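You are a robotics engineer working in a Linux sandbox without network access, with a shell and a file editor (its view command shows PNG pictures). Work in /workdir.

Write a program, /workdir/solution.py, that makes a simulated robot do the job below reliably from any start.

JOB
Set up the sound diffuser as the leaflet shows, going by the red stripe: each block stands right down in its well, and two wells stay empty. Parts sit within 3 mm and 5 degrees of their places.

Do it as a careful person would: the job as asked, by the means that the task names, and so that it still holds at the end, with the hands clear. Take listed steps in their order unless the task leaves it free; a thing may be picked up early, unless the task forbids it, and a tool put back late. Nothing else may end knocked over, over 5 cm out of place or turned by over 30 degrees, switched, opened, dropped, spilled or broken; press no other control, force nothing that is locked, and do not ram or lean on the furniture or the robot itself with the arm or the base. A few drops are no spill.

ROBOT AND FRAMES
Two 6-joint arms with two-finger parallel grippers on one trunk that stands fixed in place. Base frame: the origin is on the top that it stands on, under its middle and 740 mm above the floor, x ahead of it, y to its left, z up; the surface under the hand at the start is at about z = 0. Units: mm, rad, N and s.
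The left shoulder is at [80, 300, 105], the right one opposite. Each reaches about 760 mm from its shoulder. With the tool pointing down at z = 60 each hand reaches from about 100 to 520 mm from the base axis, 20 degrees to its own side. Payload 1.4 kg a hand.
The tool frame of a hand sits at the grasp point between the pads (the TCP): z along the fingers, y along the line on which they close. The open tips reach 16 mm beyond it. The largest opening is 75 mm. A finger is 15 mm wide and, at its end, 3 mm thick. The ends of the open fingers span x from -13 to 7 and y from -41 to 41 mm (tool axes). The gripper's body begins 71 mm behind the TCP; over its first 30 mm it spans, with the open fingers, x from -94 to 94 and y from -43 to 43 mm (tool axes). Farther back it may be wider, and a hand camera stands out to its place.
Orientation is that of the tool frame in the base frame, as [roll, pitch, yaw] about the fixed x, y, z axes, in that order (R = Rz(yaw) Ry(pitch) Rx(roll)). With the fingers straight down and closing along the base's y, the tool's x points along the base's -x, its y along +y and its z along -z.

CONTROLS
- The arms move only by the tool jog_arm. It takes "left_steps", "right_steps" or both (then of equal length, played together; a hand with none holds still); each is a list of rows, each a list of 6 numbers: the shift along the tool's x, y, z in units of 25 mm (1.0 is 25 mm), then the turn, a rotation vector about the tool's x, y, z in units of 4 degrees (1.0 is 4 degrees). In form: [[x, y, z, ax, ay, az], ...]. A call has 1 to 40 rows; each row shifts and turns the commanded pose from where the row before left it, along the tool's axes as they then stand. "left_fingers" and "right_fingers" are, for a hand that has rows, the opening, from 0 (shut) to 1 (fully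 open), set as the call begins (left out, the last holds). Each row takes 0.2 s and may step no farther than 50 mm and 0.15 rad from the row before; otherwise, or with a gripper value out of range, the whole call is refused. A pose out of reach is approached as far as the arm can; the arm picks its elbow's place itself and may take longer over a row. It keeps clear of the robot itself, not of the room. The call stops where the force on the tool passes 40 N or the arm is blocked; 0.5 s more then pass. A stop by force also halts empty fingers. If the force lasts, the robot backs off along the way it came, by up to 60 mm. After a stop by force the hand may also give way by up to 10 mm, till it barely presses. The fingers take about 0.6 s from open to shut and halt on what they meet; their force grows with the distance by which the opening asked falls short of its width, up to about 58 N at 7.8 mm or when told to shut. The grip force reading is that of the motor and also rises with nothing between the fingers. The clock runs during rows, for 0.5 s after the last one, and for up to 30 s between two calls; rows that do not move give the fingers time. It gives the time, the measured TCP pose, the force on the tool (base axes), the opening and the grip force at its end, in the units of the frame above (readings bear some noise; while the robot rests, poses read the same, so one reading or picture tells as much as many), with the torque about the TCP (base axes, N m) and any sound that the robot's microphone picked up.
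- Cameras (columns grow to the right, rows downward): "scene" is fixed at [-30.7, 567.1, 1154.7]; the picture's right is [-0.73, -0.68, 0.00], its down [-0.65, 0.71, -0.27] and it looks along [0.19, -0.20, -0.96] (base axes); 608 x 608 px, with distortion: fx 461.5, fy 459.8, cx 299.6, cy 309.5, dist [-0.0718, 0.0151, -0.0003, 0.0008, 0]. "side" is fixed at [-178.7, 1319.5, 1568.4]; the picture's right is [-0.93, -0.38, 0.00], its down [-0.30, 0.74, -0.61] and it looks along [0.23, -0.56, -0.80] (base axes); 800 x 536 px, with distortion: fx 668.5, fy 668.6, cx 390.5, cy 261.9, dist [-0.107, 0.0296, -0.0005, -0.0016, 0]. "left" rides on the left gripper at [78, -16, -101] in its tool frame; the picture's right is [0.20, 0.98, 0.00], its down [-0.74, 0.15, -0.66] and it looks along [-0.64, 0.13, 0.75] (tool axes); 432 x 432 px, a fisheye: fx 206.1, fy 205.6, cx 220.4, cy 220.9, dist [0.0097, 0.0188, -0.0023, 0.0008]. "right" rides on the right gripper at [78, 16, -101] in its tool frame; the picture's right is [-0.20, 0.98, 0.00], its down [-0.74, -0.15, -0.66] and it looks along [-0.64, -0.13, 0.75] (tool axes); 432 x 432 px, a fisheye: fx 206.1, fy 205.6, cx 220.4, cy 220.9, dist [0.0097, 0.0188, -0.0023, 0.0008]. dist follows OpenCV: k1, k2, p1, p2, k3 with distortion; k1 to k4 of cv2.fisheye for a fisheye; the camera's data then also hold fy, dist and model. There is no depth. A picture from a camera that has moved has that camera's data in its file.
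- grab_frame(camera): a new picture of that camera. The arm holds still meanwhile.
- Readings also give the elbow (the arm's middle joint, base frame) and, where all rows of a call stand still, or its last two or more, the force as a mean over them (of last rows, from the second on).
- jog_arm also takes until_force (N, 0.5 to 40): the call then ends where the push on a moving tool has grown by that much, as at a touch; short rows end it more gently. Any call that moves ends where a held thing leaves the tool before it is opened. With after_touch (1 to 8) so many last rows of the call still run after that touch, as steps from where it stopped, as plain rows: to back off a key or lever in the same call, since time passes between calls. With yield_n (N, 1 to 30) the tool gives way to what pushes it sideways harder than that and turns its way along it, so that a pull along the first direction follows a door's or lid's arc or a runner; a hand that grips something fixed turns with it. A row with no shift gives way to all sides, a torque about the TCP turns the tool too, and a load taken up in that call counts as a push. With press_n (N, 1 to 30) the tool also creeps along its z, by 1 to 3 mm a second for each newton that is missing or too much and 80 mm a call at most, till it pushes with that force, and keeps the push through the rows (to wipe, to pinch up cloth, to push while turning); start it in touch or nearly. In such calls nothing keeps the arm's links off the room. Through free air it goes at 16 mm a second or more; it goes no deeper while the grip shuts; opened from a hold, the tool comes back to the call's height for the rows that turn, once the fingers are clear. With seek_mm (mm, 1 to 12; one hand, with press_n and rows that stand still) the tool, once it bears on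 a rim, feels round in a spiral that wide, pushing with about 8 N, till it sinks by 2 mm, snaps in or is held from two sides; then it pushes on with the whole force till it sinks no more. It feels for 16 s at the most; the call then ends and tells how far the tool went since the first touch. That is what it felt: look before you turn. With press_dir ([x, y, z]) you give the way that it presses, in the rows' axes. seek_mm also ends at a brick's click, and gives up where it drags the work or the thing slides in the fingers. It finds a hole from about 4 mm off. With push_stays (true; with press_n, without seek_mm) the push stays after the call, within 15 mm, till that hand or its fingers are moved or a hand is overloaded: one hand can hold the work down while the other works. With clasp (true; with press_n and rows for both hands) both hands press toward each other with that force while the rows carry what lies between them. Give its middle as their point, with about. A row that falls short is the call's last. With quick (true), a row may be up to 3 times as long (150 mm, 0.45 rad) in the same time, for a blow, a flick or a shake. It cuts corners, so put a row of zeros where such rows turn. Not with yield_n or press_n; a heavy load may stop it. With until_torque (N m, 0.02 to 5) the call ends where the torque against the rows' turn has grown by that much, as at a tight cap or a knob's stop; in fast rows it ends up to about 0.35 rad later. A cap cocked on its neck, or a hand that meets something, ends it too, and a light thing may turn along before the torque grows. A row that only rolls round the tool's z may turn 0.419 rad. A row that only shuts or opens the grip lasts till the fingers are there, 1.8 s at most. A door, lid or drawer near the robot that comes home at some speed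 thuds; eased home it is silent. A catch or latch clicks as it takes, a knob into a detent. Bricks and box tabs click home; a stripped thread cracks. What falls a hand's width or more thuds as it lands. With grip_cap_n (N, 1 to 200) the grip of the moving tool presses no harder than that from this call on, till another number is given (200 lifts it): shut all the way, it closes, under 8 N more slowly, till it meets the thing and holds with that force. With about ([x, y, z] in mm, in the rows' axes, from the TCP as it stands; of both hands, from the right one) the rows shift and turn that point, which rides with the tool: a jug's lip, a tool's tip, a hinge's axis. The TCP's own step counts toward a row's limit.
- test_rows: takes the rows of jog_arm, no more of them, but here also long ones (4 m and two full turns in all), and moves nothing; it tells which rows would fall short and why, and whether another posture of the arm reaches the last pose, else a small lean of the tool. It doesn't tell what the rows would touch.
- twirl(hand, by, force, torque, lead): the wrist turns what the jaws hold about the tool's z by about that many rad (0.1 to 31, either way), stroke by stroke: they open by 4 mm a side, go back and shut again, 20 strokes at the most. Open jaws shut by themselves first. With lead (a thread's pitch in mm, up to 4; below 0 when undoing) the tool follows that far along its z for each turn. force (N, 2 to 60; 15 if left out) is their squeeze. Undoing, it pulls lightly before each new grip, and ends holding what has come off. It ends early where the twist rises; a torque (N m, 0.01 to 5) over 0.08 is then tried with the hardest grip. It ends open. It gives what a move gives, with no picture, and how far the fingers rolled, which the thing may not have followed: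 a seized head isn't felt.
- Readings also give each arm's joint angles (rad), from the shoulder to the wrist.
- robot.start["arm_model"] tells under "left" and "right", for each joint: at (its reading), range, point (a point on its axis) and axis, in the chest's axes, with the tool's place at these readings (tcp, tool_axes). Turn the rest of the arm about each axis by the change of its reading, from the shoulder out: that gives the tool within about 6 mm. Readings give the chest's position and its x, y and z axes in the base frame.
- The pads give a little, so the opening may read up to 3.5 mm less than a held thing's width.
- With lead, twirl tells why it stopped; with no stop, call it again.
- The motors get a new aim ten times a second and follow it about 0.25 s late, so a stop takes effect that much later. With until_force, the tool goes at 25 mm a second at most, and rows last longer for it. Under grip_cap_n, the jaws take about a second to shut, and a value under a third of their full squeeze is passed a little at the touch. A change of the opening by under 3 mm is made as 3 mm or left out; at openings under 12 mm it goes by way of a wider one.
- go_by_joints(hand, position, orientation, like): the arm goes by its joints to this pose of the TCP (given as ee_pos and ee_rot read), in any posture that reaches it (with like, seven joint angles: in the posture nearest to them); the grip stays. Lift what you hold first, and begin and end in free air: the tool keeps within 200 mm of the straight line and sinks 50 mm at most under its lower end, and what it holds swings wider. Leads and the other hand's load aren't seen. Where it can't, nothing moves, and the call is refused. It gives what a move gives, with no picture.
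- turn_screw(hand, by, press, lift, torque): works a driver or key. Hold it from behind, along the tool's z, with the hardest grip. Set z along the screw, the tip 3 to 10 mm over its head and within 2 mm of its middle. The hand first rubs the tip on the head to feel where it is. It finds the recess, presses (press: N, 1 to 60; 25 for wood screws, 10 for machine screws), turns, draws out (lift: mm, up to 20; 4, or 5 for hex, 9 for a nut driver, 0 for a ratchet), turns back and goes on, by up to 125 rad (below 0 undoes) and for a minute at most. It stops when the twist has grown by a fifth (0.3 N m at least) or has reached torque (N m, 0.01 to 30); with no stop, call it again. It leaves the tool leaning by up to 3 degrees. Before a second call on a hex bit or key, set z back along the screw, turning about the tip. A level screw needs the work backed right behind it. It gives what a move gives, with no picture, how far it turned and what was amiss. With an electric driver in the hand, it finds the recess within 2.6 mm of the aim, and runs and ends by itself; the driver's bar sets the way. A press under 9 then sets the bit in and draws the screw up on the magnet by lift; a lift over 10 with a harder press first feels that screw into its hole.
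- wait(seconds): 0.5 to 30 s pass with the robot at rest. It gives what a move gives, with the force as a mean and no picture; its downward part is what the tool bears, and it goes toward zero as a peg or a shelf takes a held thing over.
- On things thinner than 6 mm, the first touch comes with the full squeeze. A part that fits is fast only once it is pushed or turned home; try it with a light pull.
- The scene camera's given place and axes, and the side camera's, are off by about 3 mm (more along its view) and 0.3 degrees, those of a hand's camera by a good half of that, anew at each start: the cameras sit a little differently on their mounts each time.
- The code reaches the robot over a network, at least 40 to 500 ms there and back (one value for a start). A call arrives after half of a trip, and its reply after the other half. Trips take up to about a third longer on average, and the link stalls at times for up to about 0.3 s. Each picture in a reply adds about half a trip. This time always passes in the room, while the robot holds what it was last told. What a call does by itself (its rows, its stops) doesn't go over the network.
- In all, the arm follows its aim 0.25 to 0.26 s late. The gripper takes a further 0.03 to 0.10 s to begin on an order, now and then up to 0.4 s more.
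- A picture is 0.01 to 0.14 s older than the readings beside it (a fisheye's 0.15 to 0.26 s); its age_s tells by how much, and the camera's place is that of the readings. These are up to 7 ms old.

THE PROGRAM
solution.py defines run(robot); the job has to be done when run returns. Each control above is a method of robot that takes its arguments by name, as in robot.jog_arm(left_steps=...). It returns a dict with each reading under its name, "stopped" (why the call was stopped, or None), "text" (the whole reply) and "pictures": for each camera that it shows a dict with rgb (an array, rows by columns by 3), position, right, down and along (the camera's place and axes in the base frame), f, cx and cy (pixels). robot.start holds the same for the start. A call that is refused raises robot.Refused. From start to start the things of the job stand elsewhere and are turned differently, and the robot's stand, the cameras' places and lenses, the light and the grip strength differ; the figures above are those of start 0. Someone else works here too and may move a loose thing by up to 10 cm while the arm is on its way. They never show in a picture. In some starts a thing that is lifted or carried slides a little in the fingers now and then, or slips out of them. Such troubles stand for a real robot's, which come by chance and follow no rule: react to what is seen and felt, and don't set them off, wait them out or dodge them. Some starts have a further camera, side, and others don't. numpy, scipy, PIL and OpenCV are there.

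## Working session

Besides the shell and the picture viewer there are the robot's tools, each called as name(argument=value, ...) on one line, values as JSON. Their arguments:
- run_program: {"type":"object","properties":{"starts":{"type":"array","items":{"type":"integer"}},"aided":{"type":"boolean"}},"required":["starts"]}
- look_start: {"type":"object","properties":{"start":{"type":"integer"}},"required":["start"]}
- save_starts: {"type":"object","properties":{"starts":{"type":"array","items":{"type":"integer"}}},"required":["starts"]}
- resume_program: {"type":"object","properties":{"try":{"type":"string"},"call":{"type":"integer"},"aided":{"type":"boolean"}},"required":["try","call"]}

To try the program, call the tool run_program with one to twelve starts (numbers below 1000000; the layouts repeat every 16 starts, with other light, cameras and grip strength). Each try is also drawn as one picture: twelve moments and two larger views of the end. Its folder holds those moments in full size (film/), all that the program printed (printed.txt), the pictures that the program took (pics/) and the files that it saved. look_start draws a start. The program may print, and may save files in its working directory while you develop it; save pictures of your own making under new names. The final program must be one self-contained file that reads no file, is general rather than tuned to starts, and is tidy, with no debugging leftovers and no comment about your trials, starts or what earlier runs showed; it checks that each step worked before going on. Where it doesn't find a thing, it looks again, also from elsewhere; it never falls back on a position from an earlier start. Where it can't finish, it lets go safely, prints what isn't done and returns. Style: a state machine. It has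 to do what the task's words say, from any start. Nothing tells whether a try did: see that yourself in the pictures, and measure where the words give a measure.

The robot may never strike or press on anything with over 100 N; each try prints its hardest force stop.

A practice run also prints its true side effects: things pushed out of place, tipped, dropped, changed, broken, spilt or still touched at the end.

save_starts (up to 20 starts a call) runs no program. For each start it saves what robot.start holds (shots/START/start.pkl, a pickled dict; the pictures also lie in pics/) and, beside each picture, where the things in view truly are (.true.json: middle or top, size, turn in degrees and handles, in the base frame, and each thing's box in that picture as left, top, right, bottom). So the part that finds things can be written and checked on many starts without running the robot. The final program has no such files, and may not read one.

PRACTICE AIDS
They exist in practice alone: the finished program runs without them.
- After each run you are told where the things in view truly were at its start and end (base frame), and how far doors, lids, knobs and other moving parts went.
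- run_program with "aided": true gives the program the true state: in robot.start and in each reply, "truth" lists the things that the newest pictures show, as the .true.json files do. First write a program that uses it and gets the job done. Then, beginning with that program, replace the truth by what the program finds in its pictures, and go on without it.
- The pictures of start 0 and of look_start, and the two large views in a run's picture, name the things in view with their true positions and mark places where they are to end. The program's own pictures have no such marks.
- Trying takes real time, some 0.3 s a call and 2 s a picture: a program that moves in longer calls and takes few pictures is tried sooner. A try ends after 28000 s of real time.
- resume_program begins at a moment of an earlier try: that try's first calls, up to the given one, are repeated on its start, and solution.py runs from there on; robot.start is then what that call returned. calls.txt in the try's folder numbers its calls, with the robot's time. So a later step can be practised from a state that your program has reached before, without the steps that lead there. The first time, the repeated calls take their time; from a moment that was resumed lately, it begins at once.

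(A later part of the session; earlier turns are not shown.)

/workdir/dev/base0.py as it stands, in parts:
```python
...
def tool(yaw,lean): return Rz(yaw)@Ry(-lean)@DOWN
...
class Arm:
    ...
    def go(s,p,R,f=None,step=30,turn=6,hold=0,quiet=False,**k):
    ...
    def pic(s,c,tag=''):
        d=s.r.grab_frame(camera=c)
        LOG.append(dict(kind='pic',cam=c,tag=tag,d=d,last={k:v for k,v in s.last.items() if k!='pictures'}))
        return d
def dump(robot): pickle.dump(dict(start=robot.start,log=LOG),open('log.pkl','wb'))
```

```bash
cd /workdir; ls runs/003_start0 runs/003_start0/pics | head -70; head -105 runs/003_start0/printed.txt | cut -c1-700
```

```text
runs/003_start0:
calls.txt
film
film.png
log.pkl
pics
printed.txt
solution.py

runs/003_start0/pics:
000_left.json
000_left.png
000_right.json
000_right.png
000_scene.json
000_scene.png
000_side.json
000_side.png
005_left.json
005_left.png
011_left.json
011_left.png
013_left.json
013_left.png
015_left.json
015_left.png
017_left.json
017_left.png
020_left.json
020_left.png
022_left.json
022_left.png
025_left.json
025_left.png
027_left.json
027_left.png
030_left.json
030_left.png
032_left.json
032_left.png
035_left.json
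035_left.png
037_left.json
037_left.png
082_left.json
082_left.png
084_left.json
084_left.png
086_left.json
086_left.png
089_left.json
089_left.png
091_left.json
091_left.png
094_left.json
094_left.png
096_left.json
096_left.png
098_left.json
098_left.png
099_scene.json
099_scene.png
100_side.json
100_side.png
left t 0.8 cmd [398.  295.1 121.1] err [0. 0. 0.] [0. 0. 0.] F [-0.5, 0.6, -0.2] w 75.0 None []
time_s: 0.8
left_ee_pos: [398.0, 295.1, 121.1]
left_ee_rot: [-3.133, -0.003, -3.141]
left_ft_force: [-0.5, 0.6, -0.2]
left_mean force: [-0.21, -0.16, 0.13]
left_ft_torque: [-0.02, 0.0, 0.01]
left_width: 75.0
left_finger_force: 0.0
left_joint angles: [0.009, 0.435, 0.0, 1.311, 1.4, 1.562, 0.009]
left_elbow: [191.1, 299.1, 344.9]
right_ee_pos: [397.0, -295.8, 124.4]
right_ee_rot: [3.136, -0.015, 3.141]
right_ft_force: [0.4, 1.0, 0.4]
right_mean force: [0.11, 0.36, -0.1]
right_ft_torque: [0.02, 0.02, -0.01]
right_width: 75.0
right_finger_force: 0.0
right_joint angles: [0.009, 0.445, 0.0, 1.285, 1.428, 1.566, 0.009]
right_elbow: [194.0, -298.9, 342.9]
left joints allow a turn about the tool's z of: [2.094, -2.094]
chest position: [0.1, 0.0, 105.0]
chest axes: [[1.0, 0.0, 0.0], [0.0, 1.0, 0.0], [0.0, 0.0, 1.0]]
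dict_keys(['stopped', 'text', 'time_s', 'left_ee_pos', 'left_ee_rot', 'left_ft_force', 'left_mean force', 'left_ft_torque', 'left_width', 'left_finger_force', 'left_joint angles', 'left_elbow', 'right_ee_pos', 'right_ee_rot', 'right_ft_force', 'right_mean force', 'right_ft_torque', 'right_width', 'right_finger_force', 'right_joint angles', 'right_elbow', "left joints allow a turn about the tool's z of", 'chest position', 'chest axes', 'truth', 'pictures'])
left t 1.5 cmd [398.  295.1 121.1] err [0. 0. 0.] [0. 0. 0.] F [-0.4, -0.3, -0.1] w 75.0 None []
left t 2.3 cmd [398.  295.1 121.1] err [0. 0. 0.] [0. 0. 0.] F [-0.2, -1.4, 0.3] w 75.0 None []
left t 3.4 cmd [330. 295. 170.] err [1.2 0.3 0.5] [-0.37  0.49 -0.16] F [2.8, 0.9, 2.6] w 75.0 None []
taken
dict_keys(['stopped', 'text', 'taken', 'truth', 'pictures'])
{'stopped': None, 'text': 'every row is in reach', 'every row is in reach': '', 'truth': [{'name': 'diffuser frame', 'centre': [260.0, 260.0, 20.0], 'size': [250.0, 210.0, 39.0], 'yaw': -90.0, 'tilt': 0, 'foot_top_z': [0.0, 39.0]}, {'name': 'short block', 'centre': [181.0, 499.0, 28.0], 'size': [36.0, 36.0, 45.0], 'yaw': -95.0, 'tilt': 0, 'foot_top_z': [5.0, 50.0]}, {'name': 'short block', 'centre': [181.0, 88.0, 28.0], 'size': [36.0, 36.0, 45.0], 'yaw': -88.0, 'tilt': 0, 'foot_top_z': [5.0, 50.0]}, {'name': 'short block', 'centre': [181.0, 566.0, 28.0], 'size': [36.0, 36.0, 45.0], 'yaw': -92.0, 'tilt': 0, 'foot_top_z': [5.0, 50.0]}, {'name': 'short block', 'centre': [181.0, -180.0, 28.0], '
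{'stopped': None, 'text': 'left hand would fall short: row 1, 2 (row 1: joint 4 at its end (1 is at the shoulder); short by 22.0 mm and 0.035 rad; no clear posture reaches the last pose from here)', 'left hand would fall short': 'row 1, 2 (row 1: joint 4 at its end (1 is at the shoulder); short by 22.0 mm and 0.035 rad; no clear posture reaches the last pose from here)', 'truth': [{'name': 'diffuser frame', 'centre': [260.0, 260.0, 20.0], 'size': [250.0, 210.0, 39.0], 'yaw': -90.0, 'tilt': 0, 'foot_top_z': [0.0, 39.0]}, {'name': 'short block', 'centre': [181.0, 499.0, 28.0], 'size': [36.0, 36.0, 45.0], 'yaw': -95.0, 'tilt': 0, 'foot_top_z': [5.0, 50.0]}, {'name': 'short block', 'centre': [18
{'stopped': None, 'text': 'every row is in reach', 'every row is in reach': '', 'truth': [{'name': 'diffuser frame', 'centre': [260.0, 260.0, 20.0], 'size': [250.0, 210.0, 39.0], 'yaw': -90.0, 'tilt': 0, 'foot_top_z': [0.0, 39.0]}, {'name': 'short block', 'centre': [181.0, 499.0, 28.0], 'size': [36.0, 36.0, 45.0], 'yaw': -95.0, 'tilt': 0, 'foot_top_z': [5.0, 50.0]}, {'name': 'short block', 'centre': [181.0, 88.0, 28.0], 'size': [36.0, 36.0, 45.0], 'yaw': -88.0, 'tilt': 0, 'foot_top_z': [5.0, 50.0]}, {'name': 'short block', 'centre': [181.0, 566.0, 28.0], 'size': [36.0, 36.0, 45.0], 'yaw': -92.0, 'tilt': 0, 'foot_top_z': [5.0, 50.0]}, {'name': 'short block', 'centre': [181.0, -180.0, 28.0], '
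left t 5.0 cmd [260. 260. 160.] err [ 4.   0.5 -0.1] [-0.32 -0.29 -0.21] F [3.0, 0.8, 1.4] w 75.0 None []
left t 6.3 cmd [260. 260. 100.] err [-0.7  0.1  0.6] [-0.21  0.23 -0.32] F [1.7, 0.5, 2.4] w 75.0 None []
left t 7.5 cmd [230. 260.  70.] err [ 0.4 -0.2  1.5] [-0.21  0.4  -0.21] F [2.5, 0.8, 0.6] w 75.0 None []
left t 9.2 cmd [260. 260. 150.] err [-2.3 -0.6 -4.1] [-0.25  0.69 -0.07] F [-0.3, 0.7, -2.2] w 75.0 None []
left t 10.6 cmd [300. 260. 200.] err [-0.7 -0.4 -0.7] [-0.02 -0.17 -0.03] F [-2.6, -0.7, -2.9] w 75.0 None []
left t 13.2 cmd [260. 260. 140.] err [2.2 0.3 3.2] [-0.25 -1.12  0.68] F [-0.3, -0.2, 0.5] w 75.0 None []
left t 15.6 cmd [260. 260. 140.] err [ 2.5 -1.5  0.5] [-0.11 -0.32  0.58] F [2.1, 0.0, 3.0] w 75.0 None []
left t 17.5 cmd [260. 260. 140.] err [-1.7  0.9 -1.7] [-0.61  0.08 -0.06] F [-2.0, 2.0, -0.8] w 75.0 None []
left t 21.5 cmd [260. 260. 150.] err [0.1 0.8 0.8] [ 0.5   0.4  -0.78] F [2.8, -0.8, 2.0] w 75.0 None []
left t 24.8 cmd [260. 260. 140.] err [-0.1  0.4  0.7] [ 0.33  0.4  -0.81] F [2.2, -1.0, 1.4] w 75.0 None []
left t 27.4 cmd [280. 330. 170.] err [0.7 0.6 0. ] [0.12 0.23 0.16] F [3.1, -0.9, 1.3] w 75.0 None []
left t 28.8 cmd [300. 380. 190.] err [-0.2 -0.7  2. ] [-0.02  0.54  0.2 ] F [1.1, -0.4, 2.2] w 75.0 None []
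left t 30.5 cmd [260. 300. 180.] err [-1.   1.8 -0.8] [ 0.2  -0.18  0.66] F [0.2, 1.2, -2.0] w 75.0 None []
left t 31.2 cmd [261. 300. 180.] err [-0.8  1.5 -0.4] [ 0.2  -0.18  0.66] F [-1.1, 1.2, -2.0] w 75.0 None []
left t 32.0 cmd [262. 300. 180.] err [-1.6  1.7 -1.1] [ 0.2  -0.01  0.55] F [-1.2, 1.5, -2.6] w 75.0 None []
left t 32.7 cmd [263. 300. 180.] err [-2.6  1.7 -1.1] [ 0.2  -0.01  0.55] F [-1.3, 1.0, -1.9] w 75.0 None []
left t 33.5 cmd [264. 300. 180.] err [-2.4  1.9 -0.9] [ 0.2  -0.01  0.43] F [-2.0, 0.3, -2.0] w 75.0 None []
left t 34.3 cmd [265. 300. 180.] err [-3.1  1.7 -1.4] [0.2  0.22 0.43] F [-1.9, 0.1, -2.4] w 75.0 None []
left t 35.0 cmd [266. 300. 180.] err [-2.9  1.9 -1.8] [0.2  0.39 0.49] F [-1.9, 0.4, -2.9] w 75.0 None []
left t 35.8 cmd [265. 300. 180.] err [-1.9  1.9 -1.7] [0.2  0.28 0.49] F [-1.9, 0.3, -2.0] w 75.0 None []
left t 36.5 cmd [264. 300. 180.] err [-0.9  1.9 -1.7] [0.2  0.28 0.49] F [-0.1, 0.3, 0.0] w 75.0 None []
left t 37.3 cmd [263. 300. 180.] err [ 0.   1.9 -1.6] [0.2  0.28 0.49] F [1.6, -0.3, 1.0] w 75.0 None []
left t 38.0 cmd [262. 300. 180.] err [ 0.9  1.7 -1.3] [0.2  0.22 0.43] F [0.8, 0.8, 0.3] w 75.0 None []
left t 38.8 cmd [261. 300. 180.] err [ 1.5  2.  -0.8] [0.2  0.1  0.43] F [1.5, -0.2, 0.4] w 75.0 None []
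left t 39.6 cmd [260. 300. 180.] err [2.  2.  0.4] [ 0.2  -0.3   0.43] F [1.6, -0.6, 1.7] w 75.0 None []
left t 40.3 cmd [260. 301. 180.] err [2.1 1.4 0.3] [ 0.2  -0.24  0.37] F [1.5, -0.2, 0.4] w 75.0 None []
left t 41.1 cmd [260. 302. 180.] err [2.2 1.  0.3] [ 0.25 -0.24  0.27] F [0.9, -0.3, 2.0] w 75.0 None []
left t 41.8 cmd [260. 303. 180.] err [2.  1.1 0.2] [ 0.25 -0.18  0.09] F [1.5, -1.9, 0.3] w 75.0 None []
left t 42.6 cmd [260. 304. 180.] err [2.1 0.9 0.4] [ 0.14 -0.18  0.06] F [0.6, -1.1, 0.1] w 75.0 None []
left t 43.3 cmd [260. 305. 180.] err [2.  0.9 0.3] [ 0.14 -0.18  0.06] F [1.6, -0.6, 0.5] w 75.0 None []
left t 44.1 cmd [260. 306. 180.] err [2.  0.9 0.3] [ 0.14 -0.18  0.06] F [0.7, -0.7, 0.6] w 75.0 None []
left t 44.9 cmd [260. 305. 180.] err [2.  1.5 0.2] [ 0.14 -0.18 -0.05] F [0.8, -0.5, 0.1] w 75.0 None []
left t 45.7 cmd [260. 304. 180.] err [1.8 2.  0.3] [ 0.2  -0.18 -0.15] F [1.6, 0.5, 1.0] w 75.0 None []
left t 46.4 cmd [260. 303. 180.] err [1.8 2.7 0.3] [ 0.2  -0.18 -0.04] F [0.3, 0.7, 0.7] w 75.0 None []
left t 47.2 cmd [260. 302. 180.] err [1.9 2.2 0.1] [ 0.09 -0.18 -0.07] F [1.8, 1.3, 1.0] w 75.0 None []
left t 47.9 cmd [260. 301. 180.] err [2.2 1.8 0.3] [ 0.03 -0.18 -0.08] F [0.2, 0.6, 1.1] w 75.0 None []
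left t 48.7 cmd [260. 300. 180.] err [2.1 1.1 0.2] [-0.09 -0.18 -0.12] F [1.1, 1.5, 1.1] w 75.0 None []
left t 49.5 cmd [260. 300. 181.] err [ 2.1  0.8 -0.8] [-0.09 -0.18 -0.12] F [0.7, 0.3, -0.5] w 75.0 None []
left t 50.2 cmd [260. 300. 182.] err [ 1.5  0.4 -1.6] [-0.09 -0.07 -0.11] F [-0.9, 1.1, -1.6] w 75.0 None []
left t 51.0 cmd [260. 300. 183.] err [ 0.5  0.3 -1.8] [-0.09  0.1  -0.11] F [-1.0, 0.3, -1.5] w 75.0 None []
left t 51.7 cmd [260. 300. 184.] err [ 0.2  0.8 -1.7] [-0.09  0.1  -0.06] F [-1.9, -0.4, -4.0] w 75.0 None []
left t 52.5 cmd [260. 300. 185.] err [ 0.3  0.6 -2.7] [-0.09  0.1  -0.06] F [-0.1, -0.2, -1.6] w 75.0 None []
left t 53.2 cmd [260. 300. 186.] err [ 0.   1.1 -2.2] [-0.09 -0.01 -0.06] F [-1.0, -0.3, -2.7] w 75.0 None []
left t 54.0 cmd [260. 300. 185.] err [-0.2  1.1 -1.2] [-0.09  0.1  -0.06] F [-2.5, -0.3, -4.1] w 75.0 None []
left t 54.7 cmd [260. 300. 184.] err [-0.2  0.9 -0.2] [-0.09  0.1  -0.11] F [-0.8, 0.5, -1.0] w 75.0 None []
left t 55.5 cmd [260. 300. 183.] err [-0.2  0.9  0.8] [-0.09  0.1  -0.11] F [0.9, -0.3, 0.6] w 75.0 None []
left t 56.2 cmd [260. 300. 182.] err [-0.3  1.   1.3] [-0.09  0.1  -0.11] F [2.1, -0.1, 2.2] w 75.0 None []
left t 57.0 cmd [260. 300. 181.] err [-0.5  0.8  1.7] [-0.09  0.22 -0.11] F [1.4, 0.3, 2.3] w 75.0 None []
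left t 57.7 cmd [260. 300. 180.] err [-0.9  0.8  0.5] [-0.09  0.39 -0.11] F [1.9, 0.8, 1.9] w 75.0 None []
left t 60.8 cmd [230. 450. 190.] err [ 1.5 -1.5 -0.3] [-0.09 -0.18 -0.83] F [-2.2, -2.0, -3.6] w 75.0 None []
left t 62.6 cmd [216. 560. 190.] err [ 1.2 -2.1 -0.3] [-0.22 -0.31 -0.67] F [-1.1, -3.4, -2.8] w 75.0 None []
left t 64.0 cmd [216. 640. 190.] err [ 1.4 -4.9 -1.3] [-0.92 -0.41  0.07] F [-1.8, -4.4, -2.3] w 75.0 None []
left t 66.3 cmd [230. 450. 190.] err [-0.1  3.3  1. ] [ 0.46 -0.03  0.13] F [2.0, 2.2, 2.0] w 75.0 None []
left t 69.3 cmd [260. 300. 190.] err [-0.6  3.   0.1] [0.31 0.11 0.98] F [-0.8, 0.5, -1.4] w 75.0 None []
left t 72.3 cmd [230. 120. 190.] err [-2.4  5.6 -1.3] [0.47 0.3  0.6 ] F [-1.6, 2.3, -2.2] w 75.0 None []
left t 74.2 cmd [216.   0. 190.] err [0.2 3.8 0.8] [-0.3  -0.42  0.64] F [-1.6, 3.2, -3.7] w 75.0 None []
left t 75.6 cmd [216. -90. 190.] err [-0.2  6.4  1.3] [ 0.59 -0.29  0.15] F [-1.8, 5.3, -3.3] w 75.0 None []
```

```bash
cd /workdir; cat > dev/mont.py <<'EOF'
import cv2,numpy as np,sys,os
def mont(ims,out,cols=4,s=1.0,labels=None):
    o=[]
    for k,im in enumerate(ims):
        im=cv2.resize(im,None,fx=s,fy=s,interpolation=cv2.INTER_CUBIC if s>1 else cv2.INTER_AREA) if s!=1 else im.copy()
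        if labels: cv2.putText(im,str(labels[k]),(3,14),0,0.5,(0,255,255),1)
        o.append(im)
    H=max(i.shape[0] for i in o);W=max(i.shape[1] for i in o)
    o=[cv2.copyMakeBorder(i,0,H-i.shape[0],0,W-i.shape[1],0) for i in o]
    while len(o)%cols:o.append(np.zeros_like(o[0]))
    cv2.imwrite(out,np.vstack([np.hstack(o[i:i+cols]) for i in range(0,len(o),cols)]))
if __name__=='__main__':
    fs=sys.argv[3:]
    ims=[cv2.imread(f) for f in fs]
    ims=[cv2.rotate(i,cv2.ROTATE_180) if ('left' in f or 'right' in f) else i for i,f in zip(ims,fs)]
    mont(ims,'/workdir/v/m.png',int(sys.argv[1]),float(sys.argv[2]),[os.path.basename(f)[:-4] for f in fs])
EOF
python3 dev/mont.py 4 0.9 runs/003_start0/pics/0{11,15,17,20,25,27,35,37,82,84,94,96}_left.png
```

```text
(no output)
```

View /workdir/v/m.png

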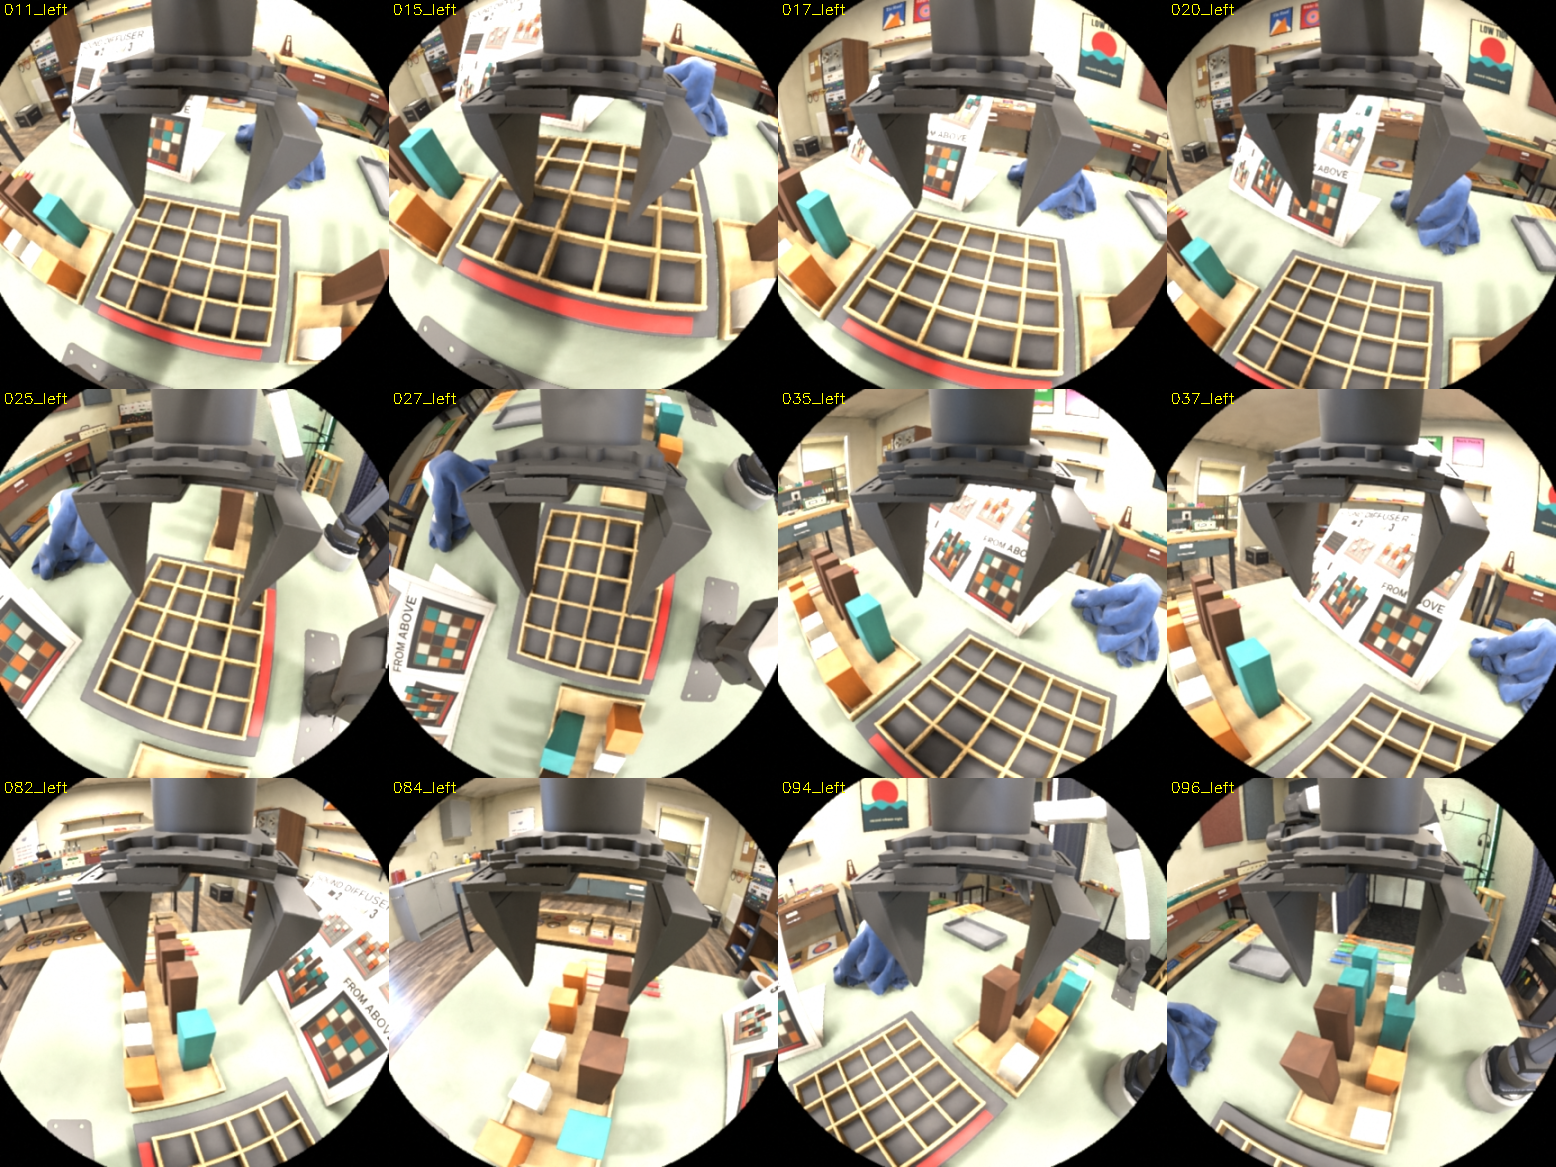

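```bash
cd /workdir; cat > dev/e2.py <<'EOF'
def run(robot):
    L=Arm(robot,'left');R=Arm(robot,'right')
    L.go([330,295,170],tool(0,10))
    for p,y,l in [([260,260,160],0,0),([260,260,100],0,0),([230,260,70],0,0),([300,260,70],0,0),([300,200,75],-20,0),([290,330,75],20,0),([260,260,150],0,20),([300,260,200],0,20),([220,300,200],0,25),([260,260,140],-45,0),([260,260,140],-90,0),([260,260,140],-90,-30),([260,260,90],-90,-30),([260,260,150],0,0),([260,260,140],70,0),([260,290,140],90,-25),([260,260,150],0,0),([350,200,170],0,10)]:
        L.go(p,tool(y,l),hold=1);L.pic('left')
    L.go([380,-20,190],tool(-60,15))
    R.go([380,-260,190],tool(0,20));R.go([380,-200,200],tool(90,40),hold=1)
    for y,l,f in [(-90,0,1),(-90,0,0.5),(-90,0,0),(0,0,1),(-135,0,1),(45,0,1)]:
        L.go([380,-20,150],tool(y,l),f=f,hold=4);L.pic('right');L.pic('left')
    dump(robot)
EOF
cat dev/base0.py dev/e2.py > solution.py
```

```text
(no output)
```

run_program(starts=[10], aided=true)

```text
start 10: the program ran to its end; ended at 70 s after 58 calls; force stops 0; side effects: none; picture: runs/004_start10/film.png
truly, at the start (base frame, mm): diffuser frame middle [260.0, 260.0, 20.0], turned -90.0 degrees; short block middle [181.0, 499.0, 28.0], turned -95.0 degrees; short block middle [181.0, 88.0, 28.0], turned -88.0 degrees; short block middle [181.0, 566.0, 28.0], turned -92.0 degrees; short block middle [181.0, -180.0, 28.0], turned -85.0 degrees; short block middle [181.0, -113.0, 28.0], turned -89.0 degrees; medium block middle [181.0, 432.0, 40.0], turned -93.0 degrees; medium block middle [181.0, 633.0, 40.0], turned -86.0 degrees; medium block middle [181.0, 700.0, 40.0], turned -90.0 degrees; medium block middle [181.0, 21.0, 40.0], turned -94.0 degrees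; long block middle [181.0, -46.0, 53.0], turned -87.0 degrees; long block middle [251.0, 466.0, 53.0], turned -91.0 degrees; long block middle [251.0, -146.0, 53.0], turned -95.0 degrees; long block middle [251.0, -79.0, 53.0], turned -88.0 degrees; extra long block middle [251.0, 600.0, 65.0], turned -92.0 degrees; extra long block middle [251.0, 667.0, 65.0], turned -85.0 degrees
truly, at the end (base frame, mm): diffuser frame middle [307.0, 254.0, 20.0], turned -82.0 degrees; short block middle [181.0, 499.0, 28.0], turned -95.0 degrees; short block middle [182.0, 88.0, 28.0], turned -88.0 degrees; short block middle [181.0, 566.0, 28.0], turned -92.0 degrees; short block middle [181.0, -180.0, 28.0], turned -85.0 degrees; short block middle [181.0, -113.0, 28.0], turned -89.0 degrees; medium block middle [181.0, 432.0, 40.0], turned -93.0 degrees; medium block middle [181.0, 633.0, 40.0], turned -86.0 degrees; medium block middle [181.0, 700.0, 40.0], turned -90.0 degrees; medium block middle [183.0, 20.0, 40.0], turned -95.0 degrees; long block middle [182.0, -46.0, 53.0], turned -88.0 degrees; long block middle [251.0, 466.0, 53.0], turned -91.0 degrees; long block middle [251.0, -147.0, 53.0], turned -96.0 degrees; long block middle [252.0, -80.0, 53.0], turned -88.0 degrees; extra long block middle [251.0, 600.0, 65.0], turned -92.0 degrees; extra long block middle [251.0, 667.0, 65.0], turned -85.0 degrees
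. 200.  75.] err [-0.9  0.9 -0.8] [-0.36 -0.05  0.83] F [-2.8, 2.0, -1.4] w 75.0 None []
left t 10.4 cmd [290. 330.  75.] err [ 2.5  0.  -0.5] [ 0.29 -0.02 -0.6 ] F [2.1, -0.3, 0.2] w 75.0 None []
left t 12.2 cmd [260. 260. 150.] err [-0.6  1.5 -4.2] [-0.19  0.58 -0.28] F [0.2, 2.1, -1.8] w 75.0 None []
left t 13.7 cmd [300. 260. 200.] err [-2.1  0.6 -1.9] [ 0.09 -0.11  0.24] F [-2.8, -0.6, -3.5] w 75.0 None []
left t 15.2 cmd [220. 300. 200.] err [3.7 0.2 2.4] [ 0.19 -0.5   0.29] F [1.2, -1.8, 1.5] w 75.0 None []
left t 17.8 cmd [260. 260. 140.] err [-4.2  1.3 -1. ] [-0.19  0.35  0.73] F [-1.9, 1.9, -1.3] w 75.0 None []
left t 20.3 cmd [260. 260. 140.] err [ 2.4 -0.6  0.2] [-0.28 -0.44  0.47] F [2.1, 0.9, 0.5] w 75.0 None []
left t 22.1 cmd [260. 260. 140.] err [-1.6  1.  -2. ] [-0.49  0.18 -0.12] F [-1.6, 2.2, -1.7] w 75.0 None []
left t 23.4 cmd [260. 260.  90.] err [-0.5 -1.   1.6] [-0.66 -0.08 -0.03] F [0.5, 0.2, 1.3] w 75.0 None []
left t 27.4 cmd [260. 260. 150.] err [-2.4  1.2 -3.5] [ 0.38  0.68 -1.01] F [0.4, -1.2, -0.5] w 75.0 None []
left t 30.8 cmd [260. 260. 140.] err [1.7 0.9 0.9] [ 0.04 -0.23 -0.81] F [3.2, 0.3, 1.7] w 75.0 None []
left t 32.9 cmd [260. 290. 140.] err [2.  1.3 0.9] [ 0.99 -0.82 -0.04] F [1.5, -0.9, 1.3] w 75.0 None []
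left t 37.0 cmd [260. 260. 150.] err [-2.9  0.4 -1.9] [-0.09  0.92  0.21] F [-1.9, 0.7, -0.9] w 75.0 None []
left t 38.6 cmd [350. 200. 170.] err [-5.4  3.  -1.1] [ 0.04  0.89 -0.2 ] F [-2.6, 2.2, -1.7] w 75.0 None []
left t 41.2 cmd [380. -20. 190.] err [-7.3 43.  -2.2] [ 1.400e-01 -1.000e-02  1.129e+01] F [0.3, 1.2, 0.2] w 75.0 None []
right t 42.6 cmd [ 380. -260.  190.] err [-0.3 -1.2 -1.9] [0.3  0.98 0.13] F [3.5, -1.1, 2.2] w 75.0 None []
right t 46.6 cmd [ 380. -200.  200.] err [-2.  -0.7 -1. ] [-0.47 -0.29 -0.31] F [-3.4, 1.0, -2.2] w 75.0 None []
left t 47.3 cmd [380. -20. 150.] err [-7.3 42.8 32. ] [-13.03  -5.02  38.83] F [-3.8, 3.0, -2.9] w 75.0 None []
left t 49.3 cmd [380. -20. 150.] err [-7.3 42.8 32. ] [-13.02  -5.04  38.55] F [-3.4, 3.2, -2.3] w 38.0 None []
left t 51.2 cmd [380. -20. 150.] err [-7.3 42.7 32. ] [-13.02  -5.04  38.55] F [-2.3, 3.4, -2.2] w 0.0 None []
left t 55.7 cmd [380. -20. 150.] err [-9.1 40.8 26.4] [-12.    -4.5   37.31] F [3.7, -3.0, 1.9] w 75.0 None []
left t 61.9 cmd [380. -20. 150.] err [-8.2 41.4 26. ] [-12.31  -3.95  38.45] F [3.6, -3.1, 2.8] w 75.0 None []
left t 69.4 cmd [380. -20. 150.] err [-8.8 44.1 26.8] [-12.22  -5.03  33.65] F [3.8, -1.6, 2.0] w 75.0 None []
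```

```bash
cd /workdir; python3 -c "
import pickle
D=pickle.load(open('runs/004_start10/log.pkl','rb'))
base=set(D['log'][0]['d'].keys())
for e in D['log']:
    d=e['d']
    if e['kind']=='go':
        x={k:v for k,v in d.items() if k not in base and 'mean' not in k}
        if x: print(d['time_s'],x)
    else: print(e['last']['time_s'],[(t['centre'],t['yaw']) for t in d['truth'] if 'frame' in t['name']],len(d['truth']))
"; ls runs/004_start10/pics/*.png | tr '\n' ' ' | sed 's#runs/004_start10/pics/##g'; sed -n 36,42p runs/004_start10/calls.txt | cut -c1-300
```

```text
2.5 [([260.0, 260.0, 20.0], -90.0)] 16
3.8 [([260.0, 260.0, 20.0], -90.0)] 16
5.0 [([307.0, 254.0, 20.0], -82.0)] 16
6.5 [([307.0, 254.0, 20.0], -82.0)] 16
8.2 [([307.0, 254.0, 20.0], -82.0)] 16
10.4 [([307.0, 254.0, 20.0], -82.0)] 16
12.2 [([307.0, 254.0, 20.0], -82.0)] 16
13.7 [([307.0, 254.0, 20.0], -82.0)] 16
15.2 [([307.0, 254.0, 20.0], -82.0)] 16
17.8 [([307.0, 254.0, 20.0], -82.0)] 16
20.3 [([307.0, 254.0, 20.0], -82.0)] 16
22.1 [([307.0, 254.0, 20.0], -82.0)] 16
23.4 [([307.0, 254.0, 20.0], -82.0)] 16
27.4 [([307.0, 254.0, 20.0], -82.0)] 16
30.8 [([307.0, 254.0, 20.0], -82.0)] 16
32.9 [([307.0, 254.0, 20.0], -82.0)] 16
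37.0 [([307.0, 254.0, 20.0], -82.0)] 16
38.6 [([307.0, 254.0, 20.0], -82.0)] 16
41.2 {'left hand out of reach, approached as far as the arm can': 'row 10 (row 10: joint 4 at its end (1 is at the shoulder); short by 21.0 mm and 0.087 rad)'}
42.6 {"right joints allow a turn about the tool's z of": [1.92, -2.269]}
46.6 {"right joints allow a turn about the tool's z of": [0.524, -0.524]}
47.3 {'left hand out of reach, approached as far as the arm can': 'row 1 (row 1: joint 4 at its end (1 is at the shoulder); short by 2.0 mm and 0.052 rad)'}
47.3 [([307.0, 254.0, 20.0], -82.0)] 16
47.3 [([307.0, 254.0, 20.0], -82.0)] 16
49.3 [([307.0, 254.0, 20.0], -82.0)] 16
49.3 [([307.0, 254.0, 20.0], -82.0)] 16
51.2 [([307.0, 254.0, 20.0], -82.0)] 16
51.2 [([307.0, 254.0, 20.0], -82.0)] 16
55.7 [([307.0, 254.0, 20.0], -82.0)] 16
55.7 [([307.0, 254.0, 20.0], -82.0)] 16
61.9 [([307.0, 254.0, 20.0], -82.0)] 16
61.9 [([307.0, 254.0, 20.0], -82.0)] 16
69.4 [([307.0, 254.0, 20.0], -82.0)] 16
69.4 [([307.0, 254.0, 20.0], -82.0)] 16
000_left.png 000_right.png 000_scene.png 000_side.png 003_left.png 005_left.png 008_left.png 010_left.png 012_left.png 015_left.png 017_left.png 019_left.png 021_left.png 024_left.png 026_left.png 028_left.png 031_left.png 033_left.png 036_left.png 038_left.png 041_left.png 043_left.png 049_right.png 050_left.png 053_right.png 054_left.png 056_right.png 057_left.png 060_right.png 061_left.png 064_right.png 065_left.png 068_right.png 069_left.png 36 38.6 s jog_arm
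37 38.6 s grab_frame
38 41.2 s jog_arm
39 42.6 s jog_arm
40 46.6 s jog_arm
41 47.3 s jog_arm
42 47.4 s grab_frame
```

View /workdir/runs/004_start10/film.png

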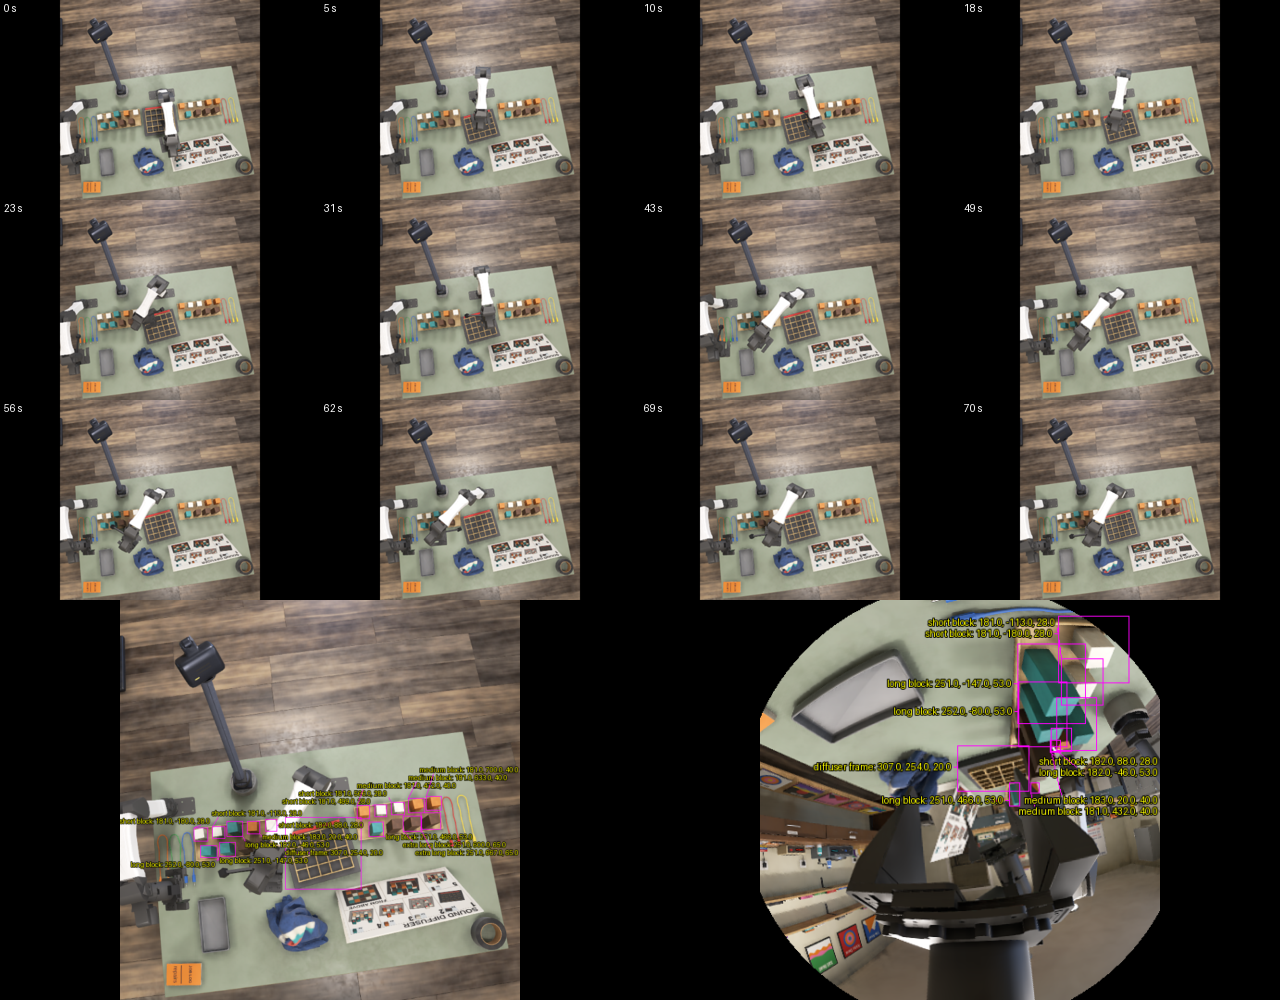

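```bash
cd /workdir; python3 dev/mont.py 2 1.8 runs/004_start10/pics/0{10,31}_left.png runs/004_start10/pics/0{54,57}_left.png
```

```text
(no output)
```

View /workdir/v/m.png

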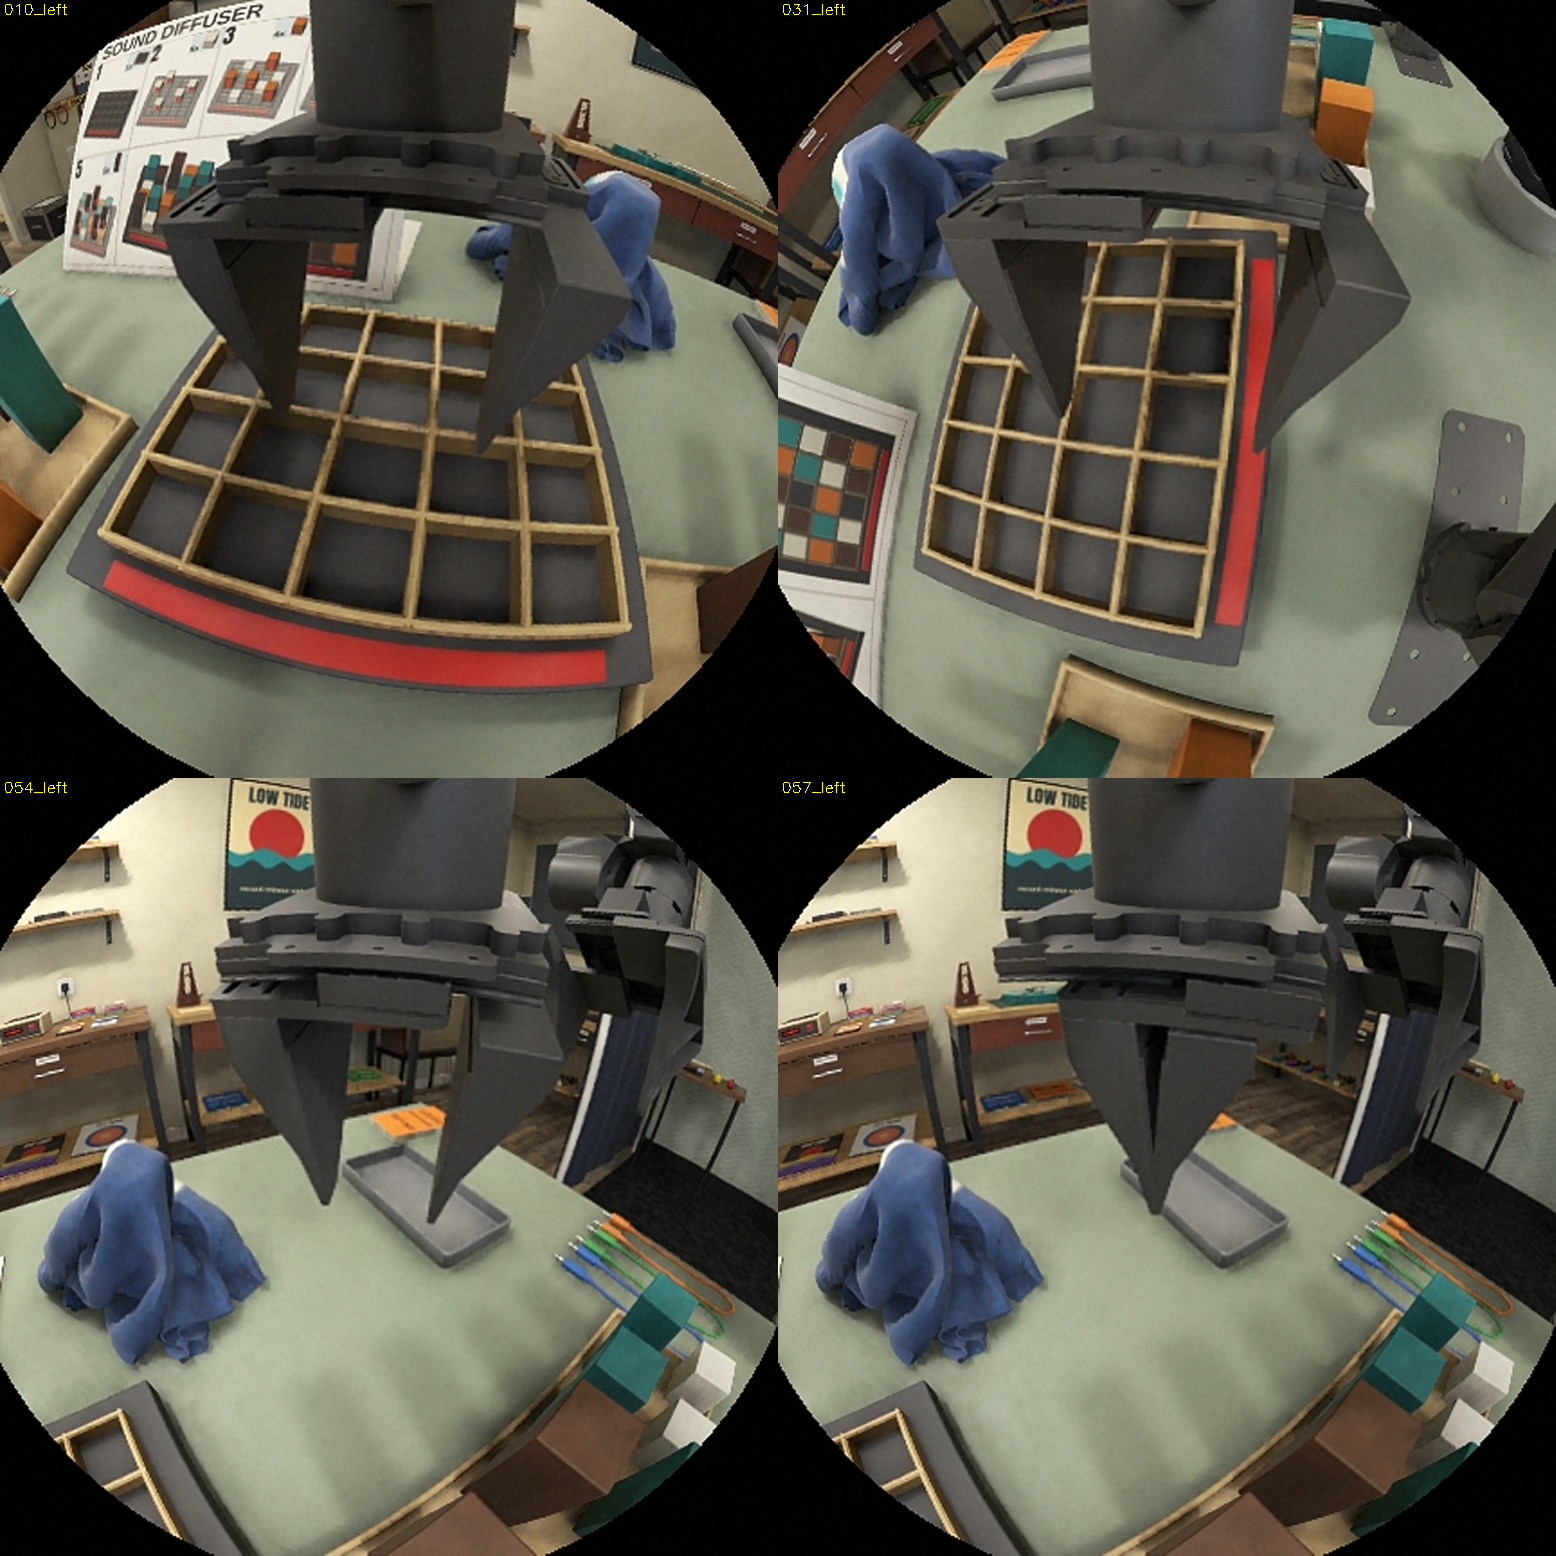

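```bash
cd /workdir; mkdir -p src; cat > dev/cam0.py <<'EOF'
import numpy as np, cv2, pickle
from scipy.spatial.transform import Rotation as Rot
def proj(pic,Pc):
    d=pic['dist']
    x,y,z=Pc[...,0],Pc[...,1],Pc[...,2]
    if pic['model']=='fisheye':
        r=np.hypot(x,y)+1e-9;t=np.arctan2(r,z);t2=t*t
        s=t*(1+t2*(d[0]+t2*(d[1]+t2*(d[2]+t2*d[3]))))/r
        u,v=x*s,y*s
    else:
        a,b=x/z,y/z;r2=a*a+b*b;k=1+r2*(d[0]+r2*(d[1]+r2*d[4]))
        u=a*k+2*d[2]*a*b+d[3]*(r2+2*a*a);v=b*k+d[2]*(r2+2*b*b)+2*d[3]*a*b
    return np.stack([u*pic['f']+pic['cx'],v*pic['fy']+pic['cy']],-1)
def pose(pic): return np.array(pic['position'],float),Rot.from_matrix(np.array([pic['right'],pic['down'],pic['along']]).T).as_matrix()
def pics(run,cam='left'):
    D=pickle.load(open(f'/workdir/runs/{run}/log.pkl','rb'))
    return [(e['d']['pictures'][cam],e) for e in D['log'] if e['kind']=='pic' and e['cam']==cam]
EOF
cat > /tmp/a.py <<'EOF'
import sys;sys.path.insert(0,'dev')
from cam0 import *;from mont import mont
ims=[]
for run,ks in (('004_start10',[0,1,3,6,10,12]),('003_start0',[1,4,8])):
  P=pics(run)
  for k in ks:
    pic,e=P[k];p,R=pose(pic)
    t=e['d']['truth'][0];a=np.radians(t['yaw']+90)
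    X,Y=np.meshgrid(np.arange(130,-130,-.6),np.arange(150,-150,-.6),indexing='ij')
    W=np.stack([t['centre'][0]+X*np.cos(a)-Y*np.sin(a),t['centre'][1]+X*np.sin(a)+Y*np.cos(a),X*0+38],-1)
    uv=proj(pic,(W-p)@R).astype('f')
    im=cv2.remap(pic['rgb'][...,::-1].copy(),uv[...,0],uv[...,1],cv2.INTER_CUBIC)
    for i in range(5):
        for j in range(6): cv2.circle(im,(int((150-(j-2.5)*42)/.6),int((130-(i-2)*42)/.6)),2,(255,0,0),-1)
    ims.append(im)
mont(ims,'v/m.png',3,0.9)
EOF
python3 /tmp/a.py
```

```text
(no output)
```

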